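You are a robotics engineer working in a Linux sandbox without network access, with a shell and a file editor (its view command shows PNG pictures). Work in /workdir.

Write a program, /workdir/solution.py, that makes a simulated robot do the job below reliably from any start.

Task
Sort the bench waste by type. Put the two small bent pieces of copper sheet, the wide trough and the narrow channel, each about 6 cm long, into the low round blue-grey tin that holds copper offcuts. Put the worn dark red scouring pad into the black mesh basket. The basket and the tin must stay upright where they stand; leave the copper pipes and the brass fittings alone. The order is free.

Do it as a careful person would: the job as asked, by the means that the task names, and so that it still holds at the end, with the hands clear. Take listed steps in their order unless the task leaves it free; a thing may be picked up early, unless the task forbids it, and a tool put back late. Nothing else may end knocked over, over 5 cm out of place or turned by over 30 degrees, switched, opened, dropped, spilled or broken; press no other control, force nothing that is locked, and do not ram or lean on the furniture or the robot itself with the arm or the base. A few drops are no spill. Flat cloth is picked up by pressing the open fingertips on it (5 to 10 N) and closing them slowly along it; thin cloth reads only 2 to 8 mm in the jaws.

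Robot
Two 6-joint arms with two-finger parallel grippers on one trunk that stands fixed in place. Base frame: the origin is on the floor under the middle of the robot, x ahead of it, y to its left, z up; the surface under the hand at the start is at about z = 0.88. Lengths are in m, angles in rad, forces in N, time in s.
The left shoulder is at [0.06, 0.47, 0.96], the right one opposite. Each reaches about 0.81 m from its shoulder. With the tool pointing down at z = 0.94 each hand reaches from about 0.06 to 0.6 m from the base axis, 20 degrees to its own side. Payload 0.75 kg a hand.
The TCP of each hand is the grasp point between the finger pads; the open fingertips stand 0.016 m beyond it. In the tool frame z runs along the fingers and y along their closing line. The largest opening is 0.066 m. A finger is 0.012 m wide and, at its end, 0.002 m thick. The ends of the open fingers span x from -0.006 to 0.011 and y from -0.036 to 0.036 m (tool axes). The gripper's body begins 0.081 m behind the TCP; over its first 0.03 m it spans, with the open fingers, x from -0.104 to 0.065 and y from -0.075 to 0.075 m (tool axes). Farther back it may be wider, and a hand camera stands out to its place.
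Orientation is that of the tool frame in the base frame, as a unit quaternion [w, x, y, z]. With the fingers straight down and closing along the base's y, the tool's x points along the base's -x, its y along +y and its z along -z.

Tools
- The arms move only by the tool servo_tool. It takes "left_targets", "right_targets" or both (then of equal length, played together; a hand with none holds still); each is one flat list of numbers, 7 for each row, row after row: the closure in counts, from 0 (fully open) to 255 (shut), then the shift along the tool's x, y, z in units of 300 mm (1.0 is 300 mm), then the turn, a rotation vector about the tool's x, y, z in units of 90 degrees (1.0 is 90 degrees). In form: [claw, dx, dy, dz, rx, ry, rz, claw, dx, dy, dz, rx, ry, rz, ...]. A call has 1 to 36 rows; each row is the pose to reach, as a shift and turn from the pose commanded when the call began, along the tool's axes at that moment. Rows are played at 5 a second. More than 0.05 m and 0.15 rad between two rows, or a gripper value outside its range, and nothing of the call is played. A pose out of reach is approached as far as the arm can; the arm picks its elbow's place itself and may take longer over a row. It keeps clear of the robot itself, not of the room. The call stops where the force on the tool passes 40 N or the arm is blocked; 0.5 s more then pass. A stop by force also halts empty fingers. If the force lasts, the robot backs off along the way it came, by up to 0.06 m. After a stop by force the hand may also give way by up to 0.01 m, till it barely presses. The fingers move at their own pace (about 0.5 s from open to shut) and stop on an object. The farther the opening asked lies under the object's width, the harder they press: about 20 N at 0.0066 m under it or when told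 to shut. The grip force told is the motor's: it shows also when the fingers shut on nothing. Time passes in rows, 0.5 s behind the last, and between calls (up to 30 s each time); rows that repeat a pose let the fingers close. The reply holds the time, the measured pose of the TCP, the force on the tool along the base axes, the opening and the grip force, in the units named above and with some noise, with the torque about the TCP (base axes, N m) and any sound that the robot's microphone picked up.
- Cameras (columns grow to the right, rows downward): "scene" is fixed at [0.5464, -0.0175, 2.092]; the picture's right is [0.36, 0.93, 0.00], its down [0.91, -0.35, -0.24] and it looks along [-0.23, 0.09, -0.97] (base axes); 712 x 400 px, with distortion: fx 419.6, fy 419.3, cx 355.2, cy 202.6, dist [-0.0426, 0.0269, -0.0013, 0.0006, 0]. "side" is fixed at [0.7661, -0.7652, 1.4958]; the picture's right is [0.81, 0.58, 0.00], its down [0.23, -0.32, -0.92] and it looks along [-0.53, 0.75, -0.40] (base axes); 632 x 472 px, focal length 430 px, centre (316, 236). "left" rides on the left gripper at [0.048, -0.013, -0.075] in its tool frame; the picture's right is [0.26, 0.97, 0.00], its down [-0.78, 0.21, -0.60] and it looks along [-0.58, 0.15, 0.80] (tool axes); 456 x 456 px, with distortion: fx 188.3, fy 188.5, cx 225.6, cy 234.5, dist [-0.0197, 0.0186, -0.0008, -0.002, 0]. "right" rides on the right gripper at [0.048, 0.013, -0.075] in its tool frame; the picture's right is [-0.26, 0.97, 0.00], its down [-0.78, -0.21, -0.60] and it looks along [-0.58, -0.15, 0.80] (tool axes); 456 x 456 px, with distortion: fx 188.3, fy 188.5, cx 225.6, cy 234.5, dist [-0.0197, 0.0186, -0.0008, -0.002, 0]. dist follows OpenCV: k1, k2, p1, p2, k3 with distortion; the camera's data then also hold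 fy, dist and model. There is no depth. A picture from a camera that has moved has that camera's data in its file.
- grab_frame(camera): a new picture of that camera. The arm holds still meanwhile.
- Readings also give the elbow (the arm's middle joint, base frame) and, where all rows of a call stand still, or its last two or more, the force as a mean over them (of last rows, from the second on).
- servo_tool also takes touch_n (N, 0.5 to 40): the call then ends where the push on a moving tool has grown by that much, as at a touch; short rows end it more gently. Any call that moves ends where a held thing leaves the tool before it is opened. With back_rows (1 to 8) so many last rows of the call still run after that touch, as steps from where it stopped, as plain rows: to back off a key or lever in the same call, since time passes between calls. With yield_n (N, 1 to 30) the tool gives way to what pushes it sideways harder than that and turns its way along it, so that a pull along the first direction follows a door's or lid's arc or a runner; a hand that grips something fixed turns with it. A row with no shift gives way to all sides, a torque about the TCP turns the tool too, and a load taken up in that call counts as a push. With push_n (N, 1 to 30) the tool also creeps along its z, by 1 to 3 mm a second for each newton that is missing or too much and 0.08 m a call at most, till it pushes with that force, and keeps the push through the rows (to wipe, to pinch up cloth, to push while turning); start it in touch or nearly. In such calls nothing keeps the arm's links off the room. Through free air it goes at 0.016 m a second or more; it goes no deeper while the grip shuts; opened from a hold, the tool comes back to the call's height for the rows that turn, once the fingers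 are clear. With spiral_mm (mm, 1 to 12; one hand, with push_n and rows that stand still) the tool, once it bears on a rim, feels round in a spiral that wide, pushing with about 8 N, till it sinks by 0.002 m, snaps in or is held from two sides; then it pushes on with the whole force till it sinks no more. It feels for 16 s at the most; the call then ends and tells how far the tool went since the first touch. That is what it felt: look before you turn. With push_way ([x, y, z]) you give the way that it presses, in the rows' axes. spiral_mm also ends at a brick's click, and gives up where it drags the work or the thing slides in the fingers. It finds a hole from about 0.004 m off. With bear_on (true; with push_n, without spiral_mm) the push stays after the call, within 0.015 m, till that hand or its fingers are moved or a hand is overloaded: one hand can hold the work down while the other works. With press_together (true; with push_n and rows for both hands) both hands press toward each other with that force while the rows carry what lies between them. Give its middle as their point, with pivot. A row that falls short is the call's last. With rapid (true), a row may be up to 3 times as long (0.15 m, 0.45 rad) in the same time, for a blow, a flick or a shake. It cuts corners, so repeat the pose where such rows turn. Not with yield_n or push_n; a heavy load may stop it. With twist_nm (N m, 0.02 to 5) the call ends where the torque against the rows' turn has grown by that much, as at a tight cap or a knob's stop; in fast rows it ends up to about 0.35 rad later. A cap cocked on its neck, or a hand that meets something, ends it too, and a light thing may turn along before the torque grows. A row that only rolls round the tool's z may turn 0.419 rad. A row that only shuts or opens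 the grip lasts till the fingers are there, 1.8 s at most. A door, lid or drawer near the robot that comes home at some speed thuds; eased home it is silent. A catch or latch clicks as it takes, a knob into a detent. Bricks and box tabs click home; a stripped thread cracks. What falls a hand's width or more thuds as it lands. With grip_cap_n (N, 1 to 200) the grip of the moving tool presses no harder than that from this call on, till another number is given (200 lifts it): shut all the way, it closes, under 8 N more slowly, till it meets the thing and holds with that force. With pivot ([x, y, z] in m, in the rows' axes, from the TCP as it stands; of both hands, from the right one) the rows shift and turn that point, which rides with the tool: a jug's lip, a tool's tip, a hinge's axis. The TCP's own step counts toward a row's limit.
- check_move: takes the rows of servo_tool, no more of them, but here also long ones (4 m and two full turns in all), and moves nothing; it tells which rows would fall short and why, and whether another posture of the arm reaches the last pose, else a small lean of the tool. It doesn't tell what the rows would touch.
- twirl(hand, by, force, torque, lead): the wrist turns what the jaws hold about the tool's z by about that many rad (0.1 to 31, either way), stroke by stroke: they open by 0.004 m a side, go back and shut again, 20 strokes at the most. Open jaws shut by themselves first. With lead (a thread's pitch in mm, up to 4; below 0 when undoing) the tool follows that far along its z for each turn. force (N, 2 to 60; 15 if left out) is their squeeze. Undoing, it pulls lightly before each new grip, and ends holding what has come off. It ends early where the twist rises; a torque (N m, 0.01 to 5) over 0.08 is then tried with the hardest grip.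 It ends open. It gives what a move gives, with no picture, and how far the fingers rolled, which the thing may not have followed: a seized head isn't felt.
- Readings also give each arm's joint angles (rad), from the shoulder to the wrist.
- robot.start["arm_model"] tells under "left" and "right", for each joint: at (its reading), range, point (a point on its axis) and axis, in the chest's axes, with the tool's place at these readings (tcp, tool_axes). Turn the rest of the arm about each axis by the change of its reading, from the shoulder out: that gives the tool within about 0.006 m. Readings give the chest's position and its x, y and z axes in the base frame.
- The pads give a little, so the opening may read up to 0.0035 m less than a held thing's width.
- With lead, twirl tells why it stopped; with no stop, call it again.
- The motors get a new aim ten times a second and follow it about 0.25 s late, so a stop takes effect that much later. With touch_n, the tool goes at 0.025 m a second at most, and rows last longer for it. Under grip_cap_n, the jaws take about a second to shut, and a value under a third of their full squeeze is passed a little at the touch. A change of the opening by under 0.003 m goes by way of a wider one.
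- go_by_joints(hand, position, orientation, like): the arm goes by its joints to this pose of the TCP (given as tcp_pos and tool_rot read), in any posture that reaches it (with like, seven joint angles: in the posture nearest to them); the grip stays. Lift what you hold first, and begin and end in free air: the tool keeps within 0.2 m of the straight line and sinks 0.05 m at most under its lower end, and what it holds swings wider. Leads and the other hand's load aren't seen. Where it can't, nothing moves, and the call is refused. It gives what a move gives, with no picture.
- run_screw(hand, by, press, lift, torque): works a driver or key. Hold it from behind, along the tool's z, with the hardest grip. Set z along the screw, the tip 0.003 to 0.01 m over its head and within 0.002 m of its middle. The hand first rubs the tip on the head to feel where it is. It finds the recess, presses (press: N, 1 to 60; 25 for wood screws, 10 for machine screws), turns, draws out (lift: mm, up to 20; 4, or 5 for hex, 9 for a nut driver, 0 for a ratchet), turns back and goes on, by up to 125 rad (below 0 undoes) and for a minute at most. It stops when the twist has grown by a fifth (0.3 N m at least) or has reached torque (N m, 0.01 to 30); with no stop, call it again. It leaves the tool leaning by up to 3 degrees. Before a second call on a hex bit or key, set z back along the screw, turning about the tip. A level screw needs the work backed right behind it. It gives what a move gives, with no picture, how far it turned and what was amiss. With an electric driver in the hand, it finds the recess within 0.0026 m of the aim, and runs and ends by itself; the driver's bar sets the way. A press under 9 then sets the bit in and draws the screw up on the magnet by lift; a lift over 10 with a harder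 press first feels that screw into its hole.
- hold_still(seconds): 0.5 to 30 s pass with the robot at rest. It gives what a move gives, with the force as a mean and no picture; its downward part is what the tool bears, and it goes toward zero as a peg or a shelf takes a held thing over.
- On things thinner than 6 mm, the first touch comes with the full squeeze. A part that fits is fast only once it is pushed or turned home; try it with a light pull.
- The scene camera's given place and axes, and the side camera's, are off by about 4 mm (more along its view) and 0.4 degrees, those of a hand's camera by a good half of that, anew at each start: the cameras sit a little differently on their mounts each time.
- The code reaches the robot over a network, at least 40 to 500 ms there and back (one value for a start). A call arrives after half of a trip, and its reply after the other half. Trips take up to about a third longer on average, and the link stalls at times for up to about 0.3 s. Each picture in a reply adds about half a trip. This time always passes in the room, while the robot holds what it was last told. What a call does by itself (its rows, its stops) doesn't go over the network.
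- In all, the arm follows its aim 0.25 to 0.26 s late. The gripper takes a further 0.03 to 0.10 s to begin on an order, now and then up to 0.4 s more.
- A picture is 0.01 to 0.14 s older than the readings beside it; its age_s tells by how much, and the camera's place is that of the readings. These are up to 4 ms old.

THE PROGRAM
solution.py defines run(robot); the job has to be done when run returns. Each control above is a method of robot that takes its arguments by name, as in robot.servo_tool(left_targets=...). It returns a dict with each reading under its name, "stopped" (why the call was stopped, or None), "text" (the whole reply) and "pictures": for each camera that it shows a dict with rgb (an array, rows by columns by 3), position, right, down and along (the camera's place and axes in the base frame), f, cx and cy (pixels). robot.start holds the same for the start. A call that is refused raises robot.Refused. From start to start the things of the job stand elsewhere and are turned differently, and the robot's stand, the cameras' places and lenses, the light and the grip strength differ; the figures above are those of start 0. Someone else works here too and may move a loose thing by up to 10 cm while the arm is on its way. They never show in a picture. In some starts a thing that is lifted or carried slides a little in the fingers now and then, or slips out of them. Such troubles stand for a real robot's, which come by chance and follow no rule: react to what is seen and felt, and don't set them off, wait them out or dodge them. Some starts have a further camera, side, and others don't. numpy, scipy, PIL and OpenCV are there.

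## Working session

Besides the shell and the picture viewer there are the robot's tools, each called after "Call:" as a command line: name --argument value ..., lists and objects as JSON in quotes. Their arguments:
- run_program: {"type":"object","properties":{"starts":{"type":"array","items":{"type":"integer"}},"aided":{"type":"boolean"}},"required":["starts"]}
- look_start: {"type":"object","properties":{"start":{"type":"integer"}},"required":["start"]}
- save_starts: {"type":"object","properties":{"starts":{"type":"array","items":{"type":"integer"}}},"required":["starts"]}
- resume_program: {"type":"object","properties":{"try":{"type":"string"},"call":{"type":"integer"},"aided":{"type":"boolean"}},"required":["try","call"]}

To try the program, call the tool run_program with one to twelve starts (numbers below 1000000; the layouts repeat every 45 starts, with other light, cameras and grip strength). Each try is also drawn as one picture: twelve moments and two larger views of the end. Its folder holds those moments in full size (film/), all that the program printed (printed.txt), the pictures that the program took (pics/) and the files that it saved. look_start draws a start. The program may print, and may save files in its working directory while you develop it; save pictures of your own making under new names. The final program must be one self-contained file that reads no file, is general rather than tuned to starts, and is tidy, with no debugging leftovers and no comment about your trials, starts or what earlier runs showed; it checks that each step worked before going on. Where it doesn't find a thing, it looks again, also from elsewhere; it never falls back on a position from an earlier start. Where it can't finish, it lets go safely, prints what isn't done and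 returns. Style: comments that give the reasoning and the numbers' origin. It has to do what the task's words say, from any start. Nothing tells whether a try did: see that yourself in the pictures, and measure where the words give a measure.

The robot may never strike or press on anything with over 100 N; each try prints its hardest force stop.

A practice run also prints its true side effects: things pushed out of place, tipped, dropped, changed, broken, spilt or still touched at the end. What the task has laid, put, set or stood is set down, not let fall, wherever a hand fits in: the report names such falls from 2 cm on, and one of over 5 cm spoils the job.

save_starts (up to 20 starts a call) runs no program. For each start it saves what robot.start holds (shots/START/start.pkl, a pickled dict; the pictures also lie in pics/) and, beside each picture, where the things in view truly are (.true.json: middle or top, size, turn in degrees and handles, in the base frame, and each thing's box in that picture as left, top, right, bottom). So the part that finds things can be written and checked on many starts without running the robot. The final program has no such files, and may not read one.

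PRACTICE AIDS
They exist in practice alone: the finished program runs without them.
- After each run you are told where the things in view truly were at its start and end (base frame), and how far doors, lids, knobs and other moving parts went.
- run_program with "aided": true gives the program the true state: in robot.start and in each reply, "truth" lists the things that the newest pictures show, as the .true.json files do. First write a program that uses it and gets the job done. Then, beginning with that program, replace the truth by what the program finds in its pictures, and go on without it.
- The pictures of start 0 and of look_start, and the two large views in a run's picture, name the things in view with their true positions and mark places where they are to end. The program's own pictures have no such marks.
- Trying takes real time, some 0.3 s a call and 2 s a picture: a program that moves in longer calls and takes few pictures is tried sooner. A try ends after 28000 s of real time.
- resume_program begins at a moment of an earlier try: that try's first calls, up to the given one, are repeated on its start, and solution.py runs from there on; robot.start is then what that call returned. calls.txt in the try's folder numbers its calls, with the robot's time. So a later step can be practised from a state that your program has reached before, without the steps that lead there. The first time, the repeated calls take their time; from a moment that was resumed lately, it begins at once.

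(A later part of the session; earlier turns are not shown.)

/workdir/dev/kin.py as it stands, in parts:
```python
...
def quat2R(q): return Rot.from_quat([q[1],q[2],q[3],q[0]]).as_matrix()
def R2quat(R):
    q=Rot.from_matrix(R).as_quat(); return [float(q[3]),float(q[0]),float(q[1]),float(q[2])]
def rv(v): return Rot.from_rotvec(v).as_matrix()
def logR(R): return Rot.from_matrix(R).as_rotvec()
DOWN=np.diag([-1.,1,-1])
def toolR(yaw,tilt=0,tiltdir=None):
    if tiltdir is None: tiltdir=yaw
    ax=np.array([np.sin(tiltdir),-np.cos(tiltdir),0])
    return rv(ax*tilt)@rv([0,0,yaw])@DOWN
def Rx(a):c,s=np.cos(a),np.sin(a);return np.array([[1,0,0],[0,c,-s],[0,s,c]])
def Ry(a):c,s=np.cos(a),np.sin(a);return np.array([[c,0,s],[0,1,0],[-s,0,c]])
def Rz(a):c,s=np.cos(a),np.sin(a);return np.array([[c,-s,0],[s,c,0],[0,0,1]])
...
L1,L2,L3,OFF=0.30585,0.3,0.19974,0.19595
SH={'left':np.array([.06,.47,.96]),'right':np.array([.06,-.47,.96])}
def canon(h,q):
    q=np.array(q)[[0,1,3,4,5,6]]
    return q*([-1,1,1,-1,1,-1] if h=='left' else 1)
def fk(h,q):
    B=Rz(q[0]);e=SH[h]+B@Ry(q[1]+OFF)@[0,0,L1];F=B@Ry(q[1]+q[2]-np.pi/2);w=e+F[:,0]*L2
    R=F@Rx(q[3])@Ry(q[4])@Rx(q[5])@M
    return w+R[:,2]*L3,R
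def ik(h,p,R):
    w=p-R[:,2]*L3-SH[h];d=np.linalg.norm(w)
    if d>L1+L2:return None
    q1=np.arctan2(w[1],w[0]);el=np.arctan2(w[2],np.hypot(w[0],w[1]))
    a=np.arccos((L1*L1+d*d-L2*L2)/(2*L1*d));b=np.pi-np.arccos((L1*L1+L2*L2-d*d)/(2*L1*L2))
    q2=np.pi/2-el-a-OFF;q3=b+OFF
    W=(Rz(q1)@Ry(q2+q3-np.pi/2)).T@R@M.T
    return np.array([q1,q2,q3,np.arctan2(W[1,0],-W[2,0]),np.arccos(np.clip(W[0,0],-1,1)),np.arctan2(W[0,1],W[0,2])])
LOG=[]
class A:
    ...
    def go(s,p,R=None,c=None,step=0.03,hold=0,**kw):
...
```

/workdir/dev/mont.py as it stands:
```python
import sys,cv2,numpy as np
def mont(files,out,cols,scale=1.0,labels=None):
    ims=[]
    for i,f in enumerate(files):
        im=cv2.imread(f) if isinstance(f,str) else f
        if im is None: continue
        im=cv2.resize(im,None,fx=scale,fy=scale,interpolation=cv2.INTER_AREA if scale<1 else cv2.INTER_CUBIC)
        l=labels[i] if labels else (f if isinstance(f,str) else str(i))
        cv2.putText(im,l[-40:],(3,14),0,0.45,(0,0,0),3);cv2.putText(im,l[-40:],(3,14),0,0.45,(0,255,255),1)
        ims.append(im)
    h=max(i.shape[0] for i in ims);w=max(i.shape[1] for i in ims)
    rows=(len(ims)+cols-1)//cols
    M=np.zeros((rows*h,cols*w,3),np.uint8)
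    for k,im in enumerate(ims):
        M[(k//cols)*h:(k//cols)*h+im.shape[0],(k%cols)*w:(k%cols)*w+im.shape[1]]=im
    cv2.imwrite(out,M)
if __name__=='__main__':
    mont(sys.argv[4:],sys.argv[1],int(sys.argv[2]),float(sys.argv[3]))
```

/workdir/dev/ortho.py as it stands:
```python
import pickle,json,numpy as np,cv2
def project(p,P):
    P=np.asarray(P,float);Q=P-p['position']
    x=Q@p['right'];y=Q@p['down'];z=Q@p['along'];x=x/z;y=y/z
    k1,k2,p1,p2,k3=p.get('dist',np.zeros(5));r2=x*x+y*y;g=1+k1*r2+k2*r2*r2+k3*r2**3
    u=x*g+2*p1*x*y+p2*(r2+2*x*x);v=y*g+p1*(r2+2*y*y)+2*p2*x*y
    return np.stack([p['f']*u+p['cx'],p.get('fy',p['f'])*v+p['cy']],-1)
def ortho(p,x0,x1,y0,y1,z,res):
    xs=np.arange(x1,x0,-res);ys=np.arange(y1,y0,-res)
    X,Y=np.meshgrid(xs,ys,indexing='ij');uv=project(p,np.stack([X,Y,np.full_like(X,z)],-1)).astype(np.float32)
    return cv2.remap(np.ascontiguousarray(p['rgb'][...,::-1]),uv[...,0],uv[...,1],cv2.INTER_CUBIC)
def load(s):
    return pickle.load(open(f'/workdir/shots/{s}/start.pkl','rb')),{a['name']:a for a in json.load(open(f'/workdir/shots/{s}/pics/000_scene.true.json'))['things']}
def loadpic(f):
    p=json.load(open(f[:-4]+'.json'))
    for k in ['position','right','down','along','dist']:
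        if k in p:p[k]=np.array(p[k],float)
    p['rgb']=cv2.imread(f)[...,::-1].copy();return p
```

Call:
run_program --starts '[0]'

```text
start 0: the program ran to its end; ended at 75 s after 66 calls; force stops 0; side effects: none; picture: runs/004_start0/film.png
truly, at the start (base frame, m): copper trough middle [0.504, -0.043, 0.884], turned 49.0 degrees; scrap tin middle [0.371, -0.274, 0.903], turned 46.0 degrees; copper channel middle [0.572, -0.168, 0.884], turned 166.0 degrees; scouring pad middle [0.332, -0.093, 0.886]; waste paper basket middle [0.42, 0.159, 1.025], turned -6.0 degrees; wire brush middle [0.26, 0.52, 0.9], turned -88.0 degrees; copper boiler plate middle [0.499, 0.46, 0.883], turned -90.0 degrees; pipe offcut middle [0.383, -0.285, 0.887], turned 46.0 degrees; pipe offcut middle [0.371, -0.273, 0.887], turned 46.0 degrees; pipe offcut middle [0.359, -0.262, 0.887], turned 46.0 degrees; union nut on the gauge pipe middle [0.483, -0.306, 0.886], turned -89.0 degrees; steel cab side middle [0.497, 0.63, 0.881], turned -90.0 degrees; pressure gauge middle [0.552, -0.317, 0.89], turned -89.0 degrees; bent copper pipe middle [0.56, -0.383, 0.887], turned -90.0 degrees; thick copper pipe middle [0.544, -0.295, 0.887], turned -90.0 degrees; timer dial middle [0.621, 0.486, 0.918], turned to 0.0 degrees (shut 0.0, open 120.0)
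truly, at the end (base frame, m): copper trough middle [0.504, -0.043, 0.884], turned 49.0 degrees; scrap tin middle [0.371, -0.274, 0.903], turned 46.0 degrees; copper channel middle [0.572, -0.168, 0.884], turned 166.0 degrees; scouring pad middle [0.332, -0.093, 0.886]; waste paper basket middle [0.42, 0.159, 1.025], turned -6.0 degrees; pipe offcut middle [0.359, -0.262, 0.887], turned 46.0 degrees; pipe offcut middle [0.371, -0.273, 0.887], turned 46.0 degrees; pipe offcut middle [0.383, -0.285, 0.887], turned 46.0 degrees; union nut on the gauge pipe middle [0.483, -0.306, 0.886], turned -89.0 degrees; union nut on the bent pipe middle [0.525, -0.364, 0.885], turned -90.0 degrees; pressure gauge middle [0.552, -0.317, 0.89], turned -89.0 degrees; thick copper pipe middle [0.544, -0.295, 0.887], turned -90.0 degrees; wire brush middle [0.26, 0.52, 0.9], turned -88.0 degrees; thin copper pipe middle [0.57, -0.301, 0.882], turned -90.0 degrees; bent copper pipe middle [0.56, -0.383, 0.887], turned -90.0 degrees; copper washer middle [0.628, -0.351, 0.881], turned -90.0 degrees
truly, parts that move: timer dial turns from 0 (shut) to 120 (open) degrees: 0 at the start, 0 to 0 on the way, 0 at the end; valve adjuster turns from -180 (shut) to 180 (open) degrees: 0 at the start, 0 to 0 on the way, 0 at the end; valve adjuster turns from -180 (shut) to 180 (open) degrees: -0 at the start, -0 to -0 on the way, -0 at the end; valve adjuster turns from -180 (shut) to 180 (open) degrees: -0 at the start, -0 to -0 on the way, -0 at the end
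e [ -0.2   1.  -11.3] dq [ 3 28  8 -2 -3 -1] F [1.5, 1.9, -7.8] g 0.0659 0.0 
 53.3 r cmd [ 0.33 -0.3   1.02] e [ 0.5  1.5 -5.6] dq [ 3 23 -5  0  7 -1] F [11.3, 6.5, 3.5] g 0.0659 0.0 
 54.3 r cmd [ 0.33 -0.3   1.01] e [-0.5  0.8 -4.8] dq [ 3 18 -4  0  7 -1] F [10.4, 5.8, 3.5] g 0.0659 0.0 
 55.4 r cmd [ 0.33 -0.3   1.  ] e [-0.7  0.8 -2.6] dq [ 3 11 -2  0  6 -1] F [6.8, 3.8, 4.2] g 0.0659 0.0 
 56.4 r cmd [ 0.33 -0.3   0.99] e [-0.9  0.9  0.2] dq [ 3  4 -3  0  7 -1] F [3.4, 3.5, 5.2] g 0.0659 0.1 
 57.4 r cmd [ 0.334 -0.297  0.99 ] e [-3.9 -2.  -1.7] dq [ 1 -6 12  0  4 -3] F [-9.6, -6.9, -3.5] g 0.0659 0.1 
 58.5 r cmd [ 0.338 -0.294  0.99 ] e [-3.7 -2.3 -1.6] dq [-1 -8 14  0  2 -5] F [-10.2, -6.4, -3.1] g 0.0659 0.0 
 59.5 r cmd [ 0.345 -0.287  0.99 ] e [-3.1 -2.5 -2.9] dq [-1 -5 15  0 -2 -7] F [-10.8, -6.9, -4.1] g 0.0659 0.1 
 60.5 r cmd [ 0.338 -0.294  0.99 ] e [ 0.9  1.4 -8.7] dq [ 3 29 -3  0  0 -3] F [12.2, 6.9, 2.4] g 0.0659 0.0 
 61.5 r cmd [ 0.33 -0.3   0.99] e [-0.7  1.3 -8.6] dq [ 5 26  2  0  0  1] F [12.0, 7.8, 1.5] g 0.0659 0.0 
 62.6 r cmd [ 0.322 -0.306  0.99 ] e [-0.6  1.2 -8. ] dq [ 5 24  0  0  2  1] F [11.3, 8.0, 2.3] g 0.0659 0.1 
 63.6 r cmd [ 0.315 -0.313  0.99 ] e [-1.   1.8 -7.2] dq [ 7 25  0  0  3  3] F [12.0, 7.8, 1.6] g 0.0659 0.1 
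 64.7 r cmd [ 0.311 -0.309  0.99 ] e [ 0.4 -0.5 -6.6] dq [-2 22  1  0  3 -8] F [12.3, 6.3, 2.2] g 0.0659 0.1 
 65.7 r cmd [ 0.308 -0.305  0.99 ] e [ 0.4 -0.4 -6.9] dq [-1 23  0  0  3 -6] F [11.4, 5.8, 1.6] g 0.0659 0.1 
 66.7 r cmd [ 0.302 -0.298  0.99 ] e [-0.2 -1.3 -7.5] dq [-3 20  4 -2  1 -7] F [10.5, 6.9, 1.3] g 0.0659 0.1 
 67.8 r cmd [ 0.308 -0.305  0.99 ] e [-2.3 -0.2 -7.7] dq [ 4 17  7  0  1  0] F [6.3, 5.4, -1.6] g 0.0659 0.2 
 68.8 r cmd [ 0.315 -0.313  0.99 ] e [-3.3 -0.5 -7.2] dq [ 4 14 12  0  1 -1] F [-1.9, -0.4, -5.4] g 0.0659 0.0 
 69.8 r cmd [ 0.315 -0.313  0.99 ] e [-2.1 -1.4 -7. ] dq [ 0 12 11  0  1  0] F [-3.9, -0.2, -5.5] g 0.0659 0.1 
 70.9 r cmd [ 0.315 -0.313  0.99 ] e [-1.9 -1.4 -6.8] dq [ -1  12   9   0   1 -13] F [0.4, 2.3, -4.1] g 0.0659 0.1 
 71.9 r cmd [ 0.315 -0.313  0.99 ] e [-2.4 -1.3 -1.5] dq [ 3 -9 14 -5 -5 -3] F [-9.9, -5.3, -4.2] g 0.0659 0.0 
 72.9 r cmd [ 0.315 -0.313  0.99 ] e [ 0.5 -0.  -5.9] dq [-1 23 -3  2  8 -8] F [12.2, 6.8, 2.4] g 0.0659 0.1 
 74.0 r cmd [ 0.315 -0.313  0.99 ] e [ 0.1  0.5 -4.8] dq [-1 12  3  3 -6 -4] F [3.8, 2.2, -2.4] g 0.0659 0.1 
 75.0 r cmd [ 0.315 -0.313  0.99 ] e [-0.5  0.6 -5.8] dq [ 6 19  0 -5  3  1] F [9.9, 7.4, 2.7] g 0.0659 0.0
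```

```bash
cd /workdir; head -38 runs/004_start0/printed.txt | cut -c1-125
```

```text
[ 0.30023758 -0.47010258  1.15881059] [0.3003, -0.4699, 1.1585] [-0.002 -0.337  1.583  0.002  1.901 -0.005] [-1.23013817e-03 
  1.90046685e+00 -4.55840899e-03]
  3.7 r cmd [ 0.5  -0.1   1.05] e [-2.3 -1.3 -5.4] dq [  1 -15  41  -2 -18   6] F [-18.6, -16.2, -10.7] g 0.0659 0.1 
  5.0 r cmd [ 0.5 -0.1  1. ] e [ -0.8   0.3 -24. ] dq [ 3 43 -3 -2 13  1] F [21.6, 18.1, 3.7] g 0.0659 0.1 
  7.0 r cmd [ 0.5 -0.1  1. ] e [ -1.1   0.1 -24.2] dq [ 3 41  2 -2  7  1] F [19.9, 16.6, 3.4] g 0.0659 0.1 
  8.0 r cmd [ 0.5  -0.1   0.99] e [ -0.8   0.6 -21.2] dq [ 3 40 -9 -2 14  1] F [19.4, 16.5, 3.6] g 0.0659 0.2 
  9.1 r cmd [ 0.5   -0.1    0.985] e [ -0.7   0.7 -21.9] dq [ 3 40 -5 -2 10  1] F [19.2, 15.8, 3.6] g 0.0659 0.0 
 10.1 r cmd [ 0.5  -0.1   0.98] e [ -0.4   0.7 -19.8] dq [  3  40 -11  -2  14   1] F [17.4, 15.9, 3.7] g 0.0659 0.1 
 11.1 r cmd [ 0.5  -0.1   0.99] e [ -1.4   0.1 -25.1] dq [ 3 39  7 -2  1  1] F [-2.6, -2.4, -7.5] g 0.0659 0.1 
 12.2 r cmd [ 0.5 -0.1  1. ] e [ -0.9   0.6 -24.1] dq [ 3 38  8 -2  0  1] F [-4.0, -4.3, -7.2] g 0.0659 0.0 
 13.2 r cmd [ 0.5  -0.1   1.01] e [ -1.1   0.  -25.3] dq [ 3 35 17 -2 -4  1] F [-3.7, -3.4, -8.0] g 0.0659 0.1 
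 14.2 r cmd [ 0.5  -0.1   1.02] e [ -0.9   0.4 -21.6] dq [ 3 27 16 -2 -4  1] F [-5.7, -6.1, -6.9] g 0.0659 0.1 
 15.3 r cmd [ 0.5  -0.1   1.03] e [ -0.6   0.7 -14.4] dq [ 3 19  9 -2 -1  1] F [-12.8, -10.6, -7.5] g 0.0659 0.1 
 16.3 r cmd [ 0.5  -0.1   1.02] e [  0.2   1.5 -11.7] dq [  3  27 -13  -2  15   1] F [12.1, 9.5, 6.0] g 0.0659 0.1 
 17.4 r cmd [ 0.5  -0.1   1.01] e [ -0.2   1.2 -15.6] dq [  3  33 -11  -2  13   1] F [15.7, 13.3, 5.3] g 0.0659 0.1 
 18.5 r cmd [ 0.5 -0.1  1. ] e [ -0.1   1.5 -16.8] dq [  3  36 -13  -2  13   1] F [15.0, 12.6, 5.5] g 0.0659 0.0 
 19.5 r cmd [ 0.5  -0.1   0.99] e [ -0.3   1.2 -18.2] dq [  3  37 -11  -2  14   1] F [16.5, 13.4, 4.9] g 0.0659 0.0 
 20.5 r cmd [ 0.504 -0.097  0.99 ] e [-1.8 -0.1 -9.6] dq [ 3 13  6 -2  5  1] F [-15.5, -12.4, -6.2] g 0.0659 0.1 
 21.6 r cmd [ 0.508 -0.094  0.99 ] e [-2.2 -0.2 -4.4] dq [ 3  2  8 -2  4  1] F [-18.6, -16.3, -6.6] g 0.0659 0.2 
 22.6 r cmd [ 0.515 -0.087  0.99 ] e [-2.   0.1 -5.1] dq [ 3  5  4 -2  5  1] F [-20.6, -17.9, -7.4] g 0.0659 0.0 
 23.6 r cmd [ 0.508 -0.094  0.99 ] e [  0.2   2.  -27.5] dq [  3  56 -17  -2  14   1] F [24.3, 19.0, 4.4] g 0.0659 0.0 
 24.7 r cmd [ 0.5  -0.1   0.99] e [  0.3   1.8 -25.6] dq [  3  53 -14  -2  14   1] F [21.6, 18.3, 3.8] g 0.0659 0.0 
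 25.7 r cmd [ 0.492 -0.106  0.99 ] e [  0.    1.5 -25.2] dq [  3  50 -11  -2  11  -1] F [20.4, 16.2, 3.1] g 0.0659 0.1 
 26.7 r cmd [ 0.485 -0.113  0.99 ] e [ -0.3   1.3 -23.7] dq [ 3 46 -8 -2 11 -1] F [18.9, 16.0, 2.5] g 0.0659 0.2 
 27.8 r cmd [ 0.481 -0.109  0.99 ] e [  0.2   0.3 -23.7] dq [ 1 44 -4  0  9 -5] F [17.0, 14.4, 1.3] g 0.0659 0.0 
 28.8 r cmd [ 0.478 -0.105  0.99 ] e [  0.4  -0.3 -23.6] dq [ 0 44 -4 -1  9 -4] F [12.6, 10.8, -1.4] g 0.0659 0.0 
 29.8 r cmd [ 0.472 -0.098  0.99 ] e [  0.4  -0.6 -23.1] dq [-1 41  0  0  6 -7] F [17.0, 16.1, 1.1] g 0.0659 0.0 
 30.9 r cmd [ 0.478 -0.105  0.99 ] e [ -1.6   1.5 -22.7] dq [ 5 42 -2 -6  9  3] F [18.1, 17.2, 2.2] g 0.0659 0.1 
 31.9 r cmd [ 0.485 -0.113  0.99 ] e [ -1.4   1.3 -22.3] dq [ 6 43 -2 -5  9  3] F [7.8, 7.2, -2.9] g 0.0659 0.1 
 32.9 r cmd [ 0.485 -0.113  0.99 ] e [ -1.6   1.4 -22.8] dq [ 4 39  3 -2  2  5] F [17.7, 16.5, 2.4] g 0.0659 0.2 
 34.0 r cmd [ 0.485 -0.113  0.99 ] e [ -0.3  -0.2 -23.2] dq [-1 39  3  3  2 -6] F [20.3, 16.0, 3.1] g 0.0659 0.1 
 35.0 r cmd [ 0.485 -0.113  0.99 ] e [-2.  -0.7 -3.9] dq [ 3  0 13 -3 -3 -2] F [-17.1, -14.1, -5.9] g 0.0659 0.0 
 36.0 r cmd [ 0.485 -0.113  0.99 ] e [ -0.3   0.7 -23.3] dq [ 3 48 -9 -2 14 -4] F [19.4, 15.1, 2.0] g 0.0659 0.1 
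 37.1 r cmd [ 0.485 -0.113  0.99 ] e [  0.1   0.6 -21.7] dq [-1 38  2  6 -1 -9] F [7.2, 6.9, -2.9] g 0.0659 0.0 
 38.1 r cmd [ 0.485 -0.113  0.99 ] e [ -0.9   1.5 -22.6] dq [  8  41  -1 -10   4   4] F [16.7, 14.6, 1.8] g 0.0659 0.1 
 40.7 r cmd [ 0.33 -0.3   1.05] e [ 2.9  4.4 -6.7] dq [ 7 27 -8 -2 -4  1] F [11.0, 8.7, 2.8] g 0.0659 0.2 
 42.0 r cmd [ 0.33 -0.3   1.  ] e [-1.   1.2 -0.1] dq [ 5  2 -2 -2  4  1] F [3.7, 3.5, 4.7] g 0.0659 0.1 
 44.0 r cmd [ 0.33 -0.3   1.  ] e [-1.4  1.1 -1.5] dq [ 5  2  3 -2  1  1] F [3.8, 2.1, 3.7] g 0.0659 0.1 
```

```bash
cd /workdir; cat > solution.py <<'E'
import sys
sys.path.insert(0,'/workdir/dev')
from kin import *
def run(robot):
    a=A(robot,'right');b=A(robot,'left')
    # right arm side-on to the side camera
    a.go([0.42,-0.22,1.02],toolR(0.6),c=0,hold=2);robot.grab_frame(camera='side');robot.grab_frame(camera='scene')
    a.go([0.42,-0.22,1.02],toolR(0.6+1.57),c=0,hold=2);robot.grab_frame(camera='side')
    a.go([0.42,-0.22,1.02],c=255,hold=3);robot.grab_frame(camera='side')
    u=np.array([np.cos(.5),np.sin(.5),0]);R=toolR(.5,0.8)
    for d in [.55,.57,.58,.585,.59,.595,.6,.59,.58,.57,.55]:
        h=.15;a.go(SH['right']+u*np.sqrt(d*d-h*h)+[0,0,h]+R[:,2]*L3,R,c=255)
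        print(d)
        if d==.58: robot.grab_frame(camera='side');robot.grab_frame(camera='scene')
    pickle.dump(LOG,open('log.pkl','wb'))
E
```

```text
(no output)
```

Call:
run_program --starts '[3]'

```text
start 3: the program ran to its end; ended at 25 s after 22 calls; force stops 0; side effects: none; picture: runs/005_start3/film.png
truly, at the start (base frame, m): copper trough middle [0.483, -0.042, 0.884], turned 169.0 degrees; scrap tin middle [0.289, -0.224, 0.903], turned 43.0 degrees; copper channel middle [0.485, -0.127, 0.884], turned 64.0 degrees; scouring pad middle [0.256, -0.063, 0.886]; waste paper basket middle [0.36, 0.225, 1.025], turned 131.0 degrees; wire brush middle [0.26, 0.57, 0.9], turned -88.0 degrees; copper boiler plate middle [0.499, 0.51, 0.883], turned -90.0 degrees; pipe offcut middle [0.301, -0.236, 0.887], turned 43.0 degrees; pipe offcut middle [0.289, -0.223, 0.887], turned 43.0 degrees; pipe offcut middle [0.277, -0.211, 0.887], turned 43.0 degrees; union nut on the bent pipe middle [0.525, -0.314, 0.885], turned -90.0 degrees; steel parts tray middle [0.54, -0.61, 0.891], turned 0.0 degrees; steel cab side middle [0.497, 0.68, 0.881], turned -90.0 degrees; timer dial middle [0.621, 0.536, 0.918], turned to 0.0 degrees (shut 0.0, open 120.0); bent copper pipe middle [0.56, -0.333, 0.887], turned -90.0 degrees; pressure gauge middle [0.552, -0.267, 0.89], turned -89.0 degrees
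truly, at the end (base frame, m): copper trough middle [0.483, -0.042, 0.884], turned 169.0 degrees; scrap tin middle [0.289, -0.224, 0.903], turned 43.0 degrees; copper channel middle [0.485, -0.127, 0.884], turned 64.0 degrees; scouring pad middle [0.256, -0.063, 0.886]; waste paper basket middle [0.36, 0.225, 1.025], turned 131.0 degrees; valve adjuster middle [0.658, -0.17, 0.909], turned to -0.0 degrees (shut -180.0, open 180.0); valve spindle middle [0.658, -0.17, 0.906], slid to -0.0 (shut 0.0, open 0.002); safety valve middle [0.658, -0.17, 0.894], turned -90.0 degrees; valve adjuster middle [0.656, -0.12, 0.909], turned to 0.0 degrees (shut -180.0, open 180.0); valve spindle middle [0.656, -0.12, 0.907], slid to -0.0 (shut 0.0, open 0.002); safety valve middle [0.656, -0.12, 0.894], turned -90.0 degrees; small brass nut middle [0.595, -0.151, 0.882], turned -90.0 degrees; copper washer middle [0.67, -0.252, 0.881], turned -90.0 degrees; copper washer middle [0.688, -0.253, 0.881], turned -90.0 degrees; copper washer middle [0.711, -0.254, 0.881], turned -90.0 degrees; thin copper pipe middle [0.57, -0.251, 0.882], turned -90.0 degrees
truly, parts that move: timer dial turns from 0 (shut) to 120 (open) degrees: 0 at the start, 0 to 0 on the way, 0 at the end; valve adjuster turns from -180 (shut) to 180 (open) degrees: -0 at the start, -0 to -0 on the way, -0 at the end; valve adjuster turns from -180 (shut) to 180 (open) degrees: -0 at the start, -0 to -0 on the way, -0 at the end; valve adjuster turns from -180 (shut) to 180 (open) degrees: 0 at the start, 0 to 0 on the way, 0 at the end; valve lever turns from 0 (shut) to 60 (open) degrees: -0 at the start, -0 to -0 on the way, -0 at the end; valve spindle slides from 0 (shut) to 2 (open) mm: -0 at the start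, -0 to -0 on the way, -0 at the end
  3.2 r cmd [ 0.42 -0.22  1.02] e [ 3.1 -4.6 -5.4] dq [-10   9   6  -3  -3  -5] F [-15.3, -9.5, -6.6] g 0.066 0.0 
  7.7 r cmd [ 0.42 -0.22  1.02] e [ 1.  -1.6 -4.6] dq [-1 10  2 -7  1  4] F [-2.3, -1.9, 0.8] g 0.066 0.1 
  9.8 r cmd [ 0.42 -0.22  1.02] e [ 0.9 -1.4 -4.7] dq [-1 10  2 -5  1  1] F [0.6, 1.1, 0.8] g 0.0 23.5 
 14.0 r cmd [ 0.65  -0.148  0.971] e [-3.1 -5.4 -9.6] dq [-4 -3 26 -2  3 -3] F [-19.4, -11.2, -1.2] g 0.0 23.6 
0.55
 14.9 r cmd [ 0.668 -0.138  0.971] e [ -0.7  -3.9 -10. ] dq [-3  2 22 -5 -9 -2] F [-23.0, -12.8, -4.0] g 0.0 23.5 
0.57
 15.8 r cmd [ 0.677 -0.133  0.971] e [-2.  -4.8 -9.8] dq [ -3  -8  40  -5 -15  -2] F [-26.4, -14.2, -3.3] g 0.0 23.5 
0.58
 17.4 r cmd [ 0.682 -0.13   0.971] e [-1.8 -4.5 -9.4] dq [ -3 -10  42  -5 -15  -2] F [-28.5, -15.5, -3.7] g 0.0 23.2 
0.585
 18.2 r cmd [ 0.687 -0.128  0.971] e [-0.9 -4.  -9.9] dq [ -3  -4  34  -5 -11  -2] F [-29.8, -15.6, -4.2] g 0.0 23.3 
0.59
 19.1 r cmd [ 0.691 -0.125  0.971] e [-0.4 -3.8 -8.5] dq [-3 -2 25 -5 -5 -2] F [-30.0, -16.1, -4.3] g 0.0 23.3 
0.595
 20.0 r cmd [ 0.696 -0.123  0.971] e [ 0.1 -3.4 -9.6] dq [-3  2 20 -3 -5 -3] F [-30.5, -16.5, -4.6] g 0.0 23.2 
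0.6
 20.9 r cmd [ 0.687 -0.128  0.971] e [  1.3  -2.8 -36.7] dq [ -3  58 -15  -5  14  -2] F [34.4, 19.0, 1.8] g 0.0 23.8 
0.59
 22.3 r cmd [ 0.677 -0.133  0.971] e [  1.4  -2.6 -55. ] dq [ -3  88 -21  -3  14  -2] F [31.7, 18.5, -0.7] g 0.0 0.1 
0.58
 23.8 r cmd [ 0.668 -0.138  0.971] e [  1.1  -2.7 -52.8] dq [ -3  82 -13  -3  10  -2] F [29.4, 16.0, -0.7] g 0.0 0.0 
0.57
 24.7 r cmd [ 0.65  -0.148  0.971] e [  2.1  -2.  -50.2] dq [ -3  84 -17  -5  11  -2] F [24.2, 14.0, -1.2] g 0.0 0.1 
0.55
```

```bash
cd /workdir; python3 - <<'E'
import pickle
L=pickle.load(open('runs/005_start3/log.pkl','rb'))
for h,p,R,o in L[-4:]:
    print([l for l in o['text'].split('\n') if not l.startswith(('left','chest'))])
E
ls runs/005_start3/pics/*.png; python3 - <<'E'
import sys;sys.path.insert(0,'/workdir/dev')
from mont import mont
import glob,cv2
f=sorted(glob.glob('/workdir/runs/005_start3/pics/*side.png'))[1:]
mont(f,'/workdir/view/a.png',2,1.15)
E
```

```text
['time_s: 20.9', 'right_tcp_pos: [0.6878, -0.1305, 0.9341]', 'right_tool_rot: [0.353, -0.23, 0.903, 0.087]', 'right_ft_force: [34.4, 19.0, 1.8]', 'right_ft_torque: [-0.13, 0.31, -0.01]', 'right_finger_gap: 0.0', 'right_grip_force: 23.8', 'right_joint angles: [0.497, 0.949, 0.0, 0.639, -0.005, 0.81, -0.002]', 'right_elbow: [0.3036, -0.3384, 1.0869]', "right joints allow a turn about the tool's z of: [2.967, -2.967]"]
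['time_s: 22.3', 'right_tcp_pos: [0.6788, -0.1353, 0.9158]', 'right_tool_rot: [0.342, -0.232, 0.907, 0.084]', 'right_ft_force: [31.7, 18.5, -0.7]', 'right_ft_torque: [-0.27, 0.32, -0.02]', 'right_finger_gap: 0.0', 'right_grip_force: 0.1', 'right_joint angles: [0.497, 0.911, 0.0, 0.761, -0.003, 0.75, -0.002]', 'right_elbow: [0.3, -0.3393, 1.1]', "right joints allow a turn about the tool's z of: [2.967, -2.967]"]
['time_s: 23.8', 'right_tcp_pos: [0.6694, -0.1404, 0.918]', 'right_tool_rot: [0.342, -0.232, 0.907, 0.085]', 'right_ft_force: [29.4, 16.0, -0.7]', 'right_ft_torque: [-0.29, 0.31, -0.02]', 'right_finger_gap: 0.0', 'right_grip_force: 0.0', 'right_joint angles: [0.497, 0.848, 0.0, 0.874, -0.003, 0.698, -0.002]', 'right_elbow: [0.2919, -0.3433, 1.114]', "right joints allow a turn about the tool's z of: [2.967, -2.967]"]
['time_s: 24.7', 'right_tcp_pos: [0.6522, -0.1496, 0.9206]', 'right_tool_rot: [0.343, -0.232, 0.906, 0.085]', 'right_ft_force: [24.2, 14.0, -1.2]', 'right_ft_torque: [-0.18, 0.3, 0.01]', 'right_finger_gap: 0.0', 'right_grip_force: 0.1', 'right_joint angles: [0.497, 0.754, 0.0, 1.044, -0.005, 0.621, -0.002]', 'right_elbow: [0.2773, -0.3509, 1.1364]', "right joints allow a turn about the tool's z of: [2.967, -2.967]"]
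runs/005_start3/pics/000_left.png
runs/005_start3/pics/000_right.png
runs/005_start3/pics/000_scene.png
runs/005_start3/pics/000_side.png
runs/005_start3/pics/002_side.png
runs/005_start3/pics/003_scene.png
runs/005_start3/pics/005_side.png
runs/005_start3/pics/008_side.png
runs/005_start3/pics/013_side.png
runs/005_start3/pics/014_scene.png
runs/005_start3/pics/022_side.png
runs/005_start3/pics/023_scene.png
```

View /workdir/view/a.png

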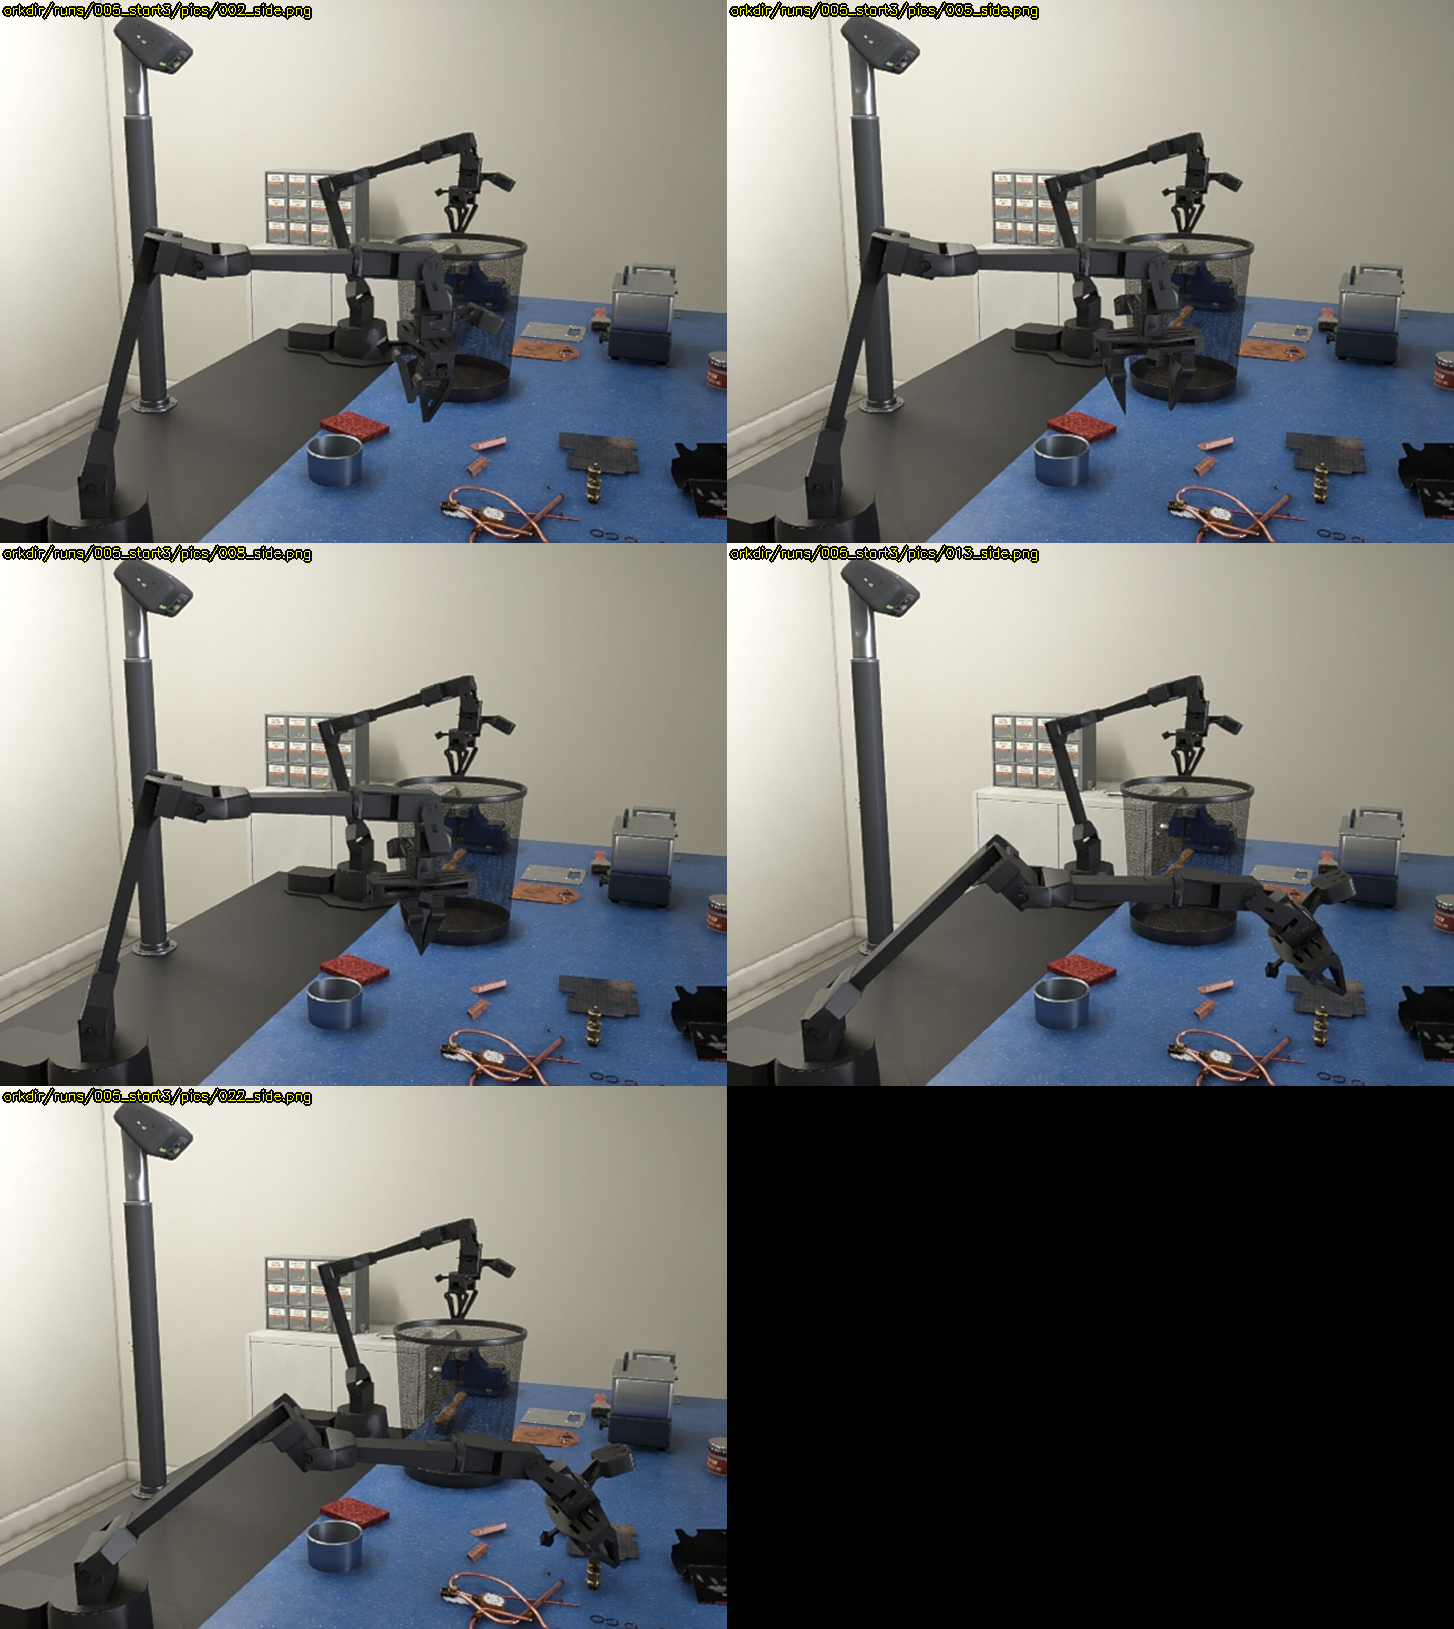

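```bash
cd /workdir; cat >> dev/kin.py <<'E'
def frames(h,q):
    B=Rz(q[0]);e=SH[h]+B@Ry(q[1]+OFF)@[0,0,L1];F=B@Ry(q[1]+q[2]-np.pi/2);w=e+F[:,0]*L2
    G=F@Rx(q[3]);R=G@Ry(q[4])@Rx(q[5])@M
    return [SH[h],SH[h],e,w,w,w],[np.array([0,0,1.]),B[:,1],B[:,1],F[:,0],G[:,1],R[:,2]],w+R[:,2]*L3,R
def jac(h,q):
    P,Ax,p,R=frames(h,q)
    return np.array([np.r_[np.cross(a,p-o),a] for o,a in zip(P,Ax)]).T
def grav(h,q):
    P,Ax,p,R=frames(h,q)
    ms=[(1,.8,(P[1]*.3+P[2]*.7)),(2,.3,P[2]*.65+P[3]*.35),(3,.36,P[2]*.15+P[3]*.85),(4,.11,P[3]+.045*R[:,2]),(5,.6,P[3]+.1*R[:,2]-.02*R[:,0])]
    return np.array([sum(np.cross(c-P[j],[0,0,-9.81*m])@Ax[j] for k,m,c in ms if k>=j) for j in range(6)])
E
python3 - <<'E'
import sys;sys.path.insert(0,'dev')
from kin import *
np.set_printoptions(precision=2,suppress=True,linewidth=150)
D={}
for f in ['004_start0','005_start3']:
    X=[]
    for h,p,R,o in pickle.load(open(f'runs/{f}/log.pkl','rb')):
        q=canon(h,o[h+'_joint angles']);W=np.r_[o[h+'_ft_force'],o[h+'_ft_torque']]
        X.append([q-ik(h,p,R),jac(h,q).T@W,grav(h,q)])
    D[f]=np.array(X)
X=D['004_start0'];Y=D['005_start3']
for j in range(6):
    A_=np.c_[X[:,1,j],X[:,2,j],np.ones(len(X))];c=np.linalg.lstsq(A_,X[:,0,j]*1000,rcond=None)[0]
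    print(j,c,'res',np.std(A_@c-X[:,0,j]*1000).round(1),'tau',X[:,1,j].min().round(2),X[:,1,j].max().round(2),'g',X[:,2,j].min().round(2),X[:,2,j].max().round(2))
    print('    ',(Y[:,0,j]*1000-np.c_[Y[:,1,j],Y[:,2,j],np.ones(len(Y))]@c).round())
print(np.c_[X[:34,0,1]*1000,X[:34,1,1],X[:34,0,2]*1000,X[:34,1,2]].T)
E
```

```text
0 [1.8  0.   2.65] res 2.3 tau -0.66 0.66 g 0.0 0.0
     [-13.  -3.  -4.  -6.  -5.  -6.  -6.  -6.  -6.  -6.  -6.  -7.  -6.  -7.]
1 [-2.92  5.35 -6.61] res 13.5 tau -2.39 4.2 g 3.51 8.09
     [-12. -16. -16. -37. -30. -42. -44. -37. -36. -32.  10.  45.  40.  45.]
2 [  1.83 -11.49  44.15] res 5.4 tau -7.08 6.88 g 3.24 3.59
     [ -9.  -5.  -3.  15.  10.  29.  30.  22.  14.   9.  -4. -11.  -4.  -9.]
3 [ 0.4  82.76 -1.93] res 1.9 tau -0.3 0.31 g -0.03 0.07
     [-1.  4.  6. -0. -3. -3. -3. -3. -3. -1. -3. -1. -1. -3.]
4 [-1.32 20.58 -1.76] res 4.5 tau -5.86 5.35 g 0.05 0.3
     [  1.   4.   3.  -1. -13. -19. -18. -14.  -8.  -7.  -3.  -2.  -5.  -2.]
5 [ 62.06 539.43  -1.26] res 2.9 tau -0.06 0.09 g -0.01 0.0
     [-7.  4.  2. -5. -1.  0.  1.  1.  3. -2. -2.  2.  3.  1.]
[[-14.98  42.8   40.8   40.29  40.41  40.16  39.29  37.8   34.51  27.15  19.36  27.15  32.51  35.8   37.29  13.37   2.31   4.67  56.31  53.29  50.36
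   45.58  44.5   44.21  41.    42.21  42.58  39.21  38.58  -0.12  47.58  37.62  40.58  27.28]
 [  3.71  -1.39  -1.17  -1.48  -1.63  -1.73   3.96   3.72   4.2    3.28   3.06  -2.38  -1.97  -2.39  -2.22   2.84   2.88   3.4   -2.18  -1.72  -1.28
   -0.85  -0.33   0.98  -0.25  -0.84   1.58  -0.84  -1.2    2.51  -0.76   1.38  -0.48  -0.06]
 [ 41.45  -3.26   1.74  -9.16  -5.05 -11.28   6.84   7.74  16.82  15.6    8.81 -13.4  -11.18 -13.26 -11.16   6.17   7.92   3.89 -17.08 -14.16 -10.94
   -8.47  -4.33  -3.85   0.14  -1.85  -2.47   2.81   2.53  12.85  -9.47   2.25  -1.47  -7.73]
 [  6.53  -6.38  -5.78  -5.97  -5.99  -5.8    3.02   3.32   3.45   3.46   4.85  -4.24  -5.07  -5.24  -5.55   5.59   6.46   6.88  -7.08  -6.66  -6.22
   -5.91  -5.09  -3.05  -5.31  -6.02  -1.42  -5.82  -6.43   6.05  -5.87  -1.47  -5.13  -4.24]]
```

```bash
cd /workdir; cat > dev/arm0.py <<'E'
from kin import *
UP=np.array([0,0,1.])
def interp(p0,R0,p1,R1,step=0.02,turn=0.1):
    w=logR(R0.T@R1);n=int(max(1,np.ceil(np.linalg.norm(p1-p0)/step),np.ceil(np.linalg.norm(w)/turn)))
    return [(p0+(p1-p0)*k/n,R0@rv(w*k/n)) for k in range(1,n+1)]
def band(h,q):
    g=grav(h,q)[1]
    lo=np.array([-.003,-.0055*g-.003,-.014,-.004,-.012,-.004]);hi=np.array([.003,-.003,.010,.004,.004,.004])
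    return lo,hi
class Arm:
    def __init__(s,robot,h):
        s.r=robot;s.h=h;s.c=0;s.read(robot.start);s.aim=ik(h,np.array([0.3,SH[h][1],1.16]),DOWN);s.v=True
    def read(s,o):
        s.o=o;s.p=np.array(o[s.h+'_tcp_pos']);s.R=quat2R(o[s.h+'_tool_rot']);s.q=ik(s.h,s.p,s.R)
        s.gap=o[s.h+'_finger_gap'];s.F=o[s.h+'_ft_force']
    def show(s,tag,p=None):
        o=s.o;LOG.append((s.h,tag,s.aim.copy(),{k:v for k,v in o.items() if k!='pictures'}))
        if s.v:print('%5.1f'%o['time_s'],s.h[0],tag,s.p.round(4),'' if p is None else ((s.p-p)*1000).round(1),'lead',((s.aim-s.q)*1000).round().astype(int),'F',s.F,'g',s.gap,o[s.h+'_grip_force'],o['stopped'] or '')
    def send(s,aims,claws,**kw):
        p0,R0=fk(s.h,s.aim);rows=[]
        for q,c in zip(aims,claws):
            p,R=fk(s.h,q);rows+=[c]+list(R0.T@(p-p0)/.3)+list(logR(R0.T@R)/(np.pi/2))
        s.read(s.r.servo_tool(**{s.h+'_targets':[float(x) for x in rows]},**kw));s.aim=aims[-1];s.c=claws[-1]
    def go(s,p,R=None,c=None,step=.02,hold=0,**kw):
        p=np.array(p,float);R=s.R if R is None else R;c=s.c if c is None else c
        q0=s.q;lead=s.aim-s.q;aims=[]
        for pp,RR in interp(s.p,s.R,p,R,step):
            q=ik(s.h,pp,RR);dq=q-q0;lo,hi=band(s.h,q)
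            lead=lead+(np.where(dq>0,hi,lo)-lead)*(1-np.exp(-abs(dq)/.006));aims.append(q+lead);q0=q
        aims+=aims[-1:]*hold
        for k in range(0,len(aims),36): s.send(aims[k:k+36],[c]*len(aims[k:k+36]),**kw)
        s.show('go',p)
    def grip(s,claws,**kw):
        s.send([s.aim]*len(claws),claws,**kw);s.show('grip')
    def sync(s,p=None,R=None):
        p=s.p if p is None else np.array(p);R=s.R if R is None else R
        q=ik(s.h,p,R);lo,hi=band(s.h,q);s.aim=q+(lo+hi)/2;pp,RR=fk(s.h,s.aim)
        s.read(s.r.go_by_joints(hand=s.h,position=[float(x) for x in pp],orientation=R2quat(RR),like=list(s.o[s.h+'_joint angles'])));s.show('sync',p)
    def pic(s,cam=None):
        o=s.r.grab_frame(camera=cam or s.h);s.truth={t['name']:t for t in o.get('truth',[])};return o['pictures'][cam or s.h]
E
cat > solution.py <<'E'
import sys
sys.path.insert(0,'/workdir/dev')
from arm0 import *
def run(robot):
    a=Arm(robot,'right')
    T={t['name']:t for t in robot.start['truth']}
    C=np.array(T['scouring pad']['corners']);c=C.mean(0)
    e=max([C[1]-C[0],C[2]-C[1]],key=np.linalg.norm);e/=np.linalg.norm(e)
    if e@(c-SH['right'])<0:e=-e
    R=toolR(np.arctan2(e[1],e[0]))
    g=c-0.025*e+np.array([-0.003,0.003,0])*0
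    a.go(g+[0,0,.08],R);a.go(g+[0,0,.04],R);a.go(g+[0,0,.03],R);a.pic()
    a.grip([0]*8,push_n=6);a.pic();print(a.o['text'][-600:]);print(a.truth['scouring pad'])
    a.grip([int(x) for x in np.linspace(20,255,14)]+[255]*3,push_n=6);a.pic();a.pic('side');print(a.truth['scouring pad'])
    a.go(a.p+[0,0,.12],R);a.pic();a.pic('side');print(a.truth['scouring pad'])
    a.sync()
    a.go(a.p+[0,0,.1],R);a.pic();a.pic('side');print(a.truth['scouring pad'])
    pickle.dump(LOG,open('log.pkl','wb'))
E
cat > dev/crop.py <<'E'
# montage of a run's pictures, with the fixed cameras cropped round a point
import sys,glob;sys.path.insert(0,'/workdir/dev')
from ortho import *;from mont import mont
run=sys.argv[1];c=np.array(eval(sys.argv[2]));half=float(sys.argv[3]);cols=int(sys.argv[4]);S=int(sys.argv[5]) if len(sys.argv)>5 else 340
lo,hi=(int(sys.argv[6]),int(sys.argv[7])) if len(sys.argv)>7 else (1,9999)
ims=[];L=[]
for f in sorted(glob.glob(glob.glob(f'/workdir/runs/{run}*')[0]+'/pics/*.png')):
    n=f.split('/')[-1][:-4]
    if not lo<=int(n.split('_')[0])<=hi:continue
    p=loadpic(f);im=p['rgb'][...,::-1]
    if 'side' in n or 'scene' in n:
        u,v=project(p,c);r=half*p['f']/((c-p['position'])@p['along'])
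        Mx=np.array([[S/2/r,0,-(u-r)*S/2/r],[0,S/2/r,-(v-r)*S/2/r]]);im=cv2.warpAffine(np.ascontiguousarray(im),Mx,(S,S),flags=cv2.INTER_CUBIC)
    else: im=cv2.resize(np.ascontiguousarray(im[30:330,78:378]),(S,S),interpolation=cv2.INTER_CUBIC)
    ims.append(im);L.append(n)
mont(ims,'/workdir/view/a.png',cols,1,L)
E
```

```text
(no output)
```

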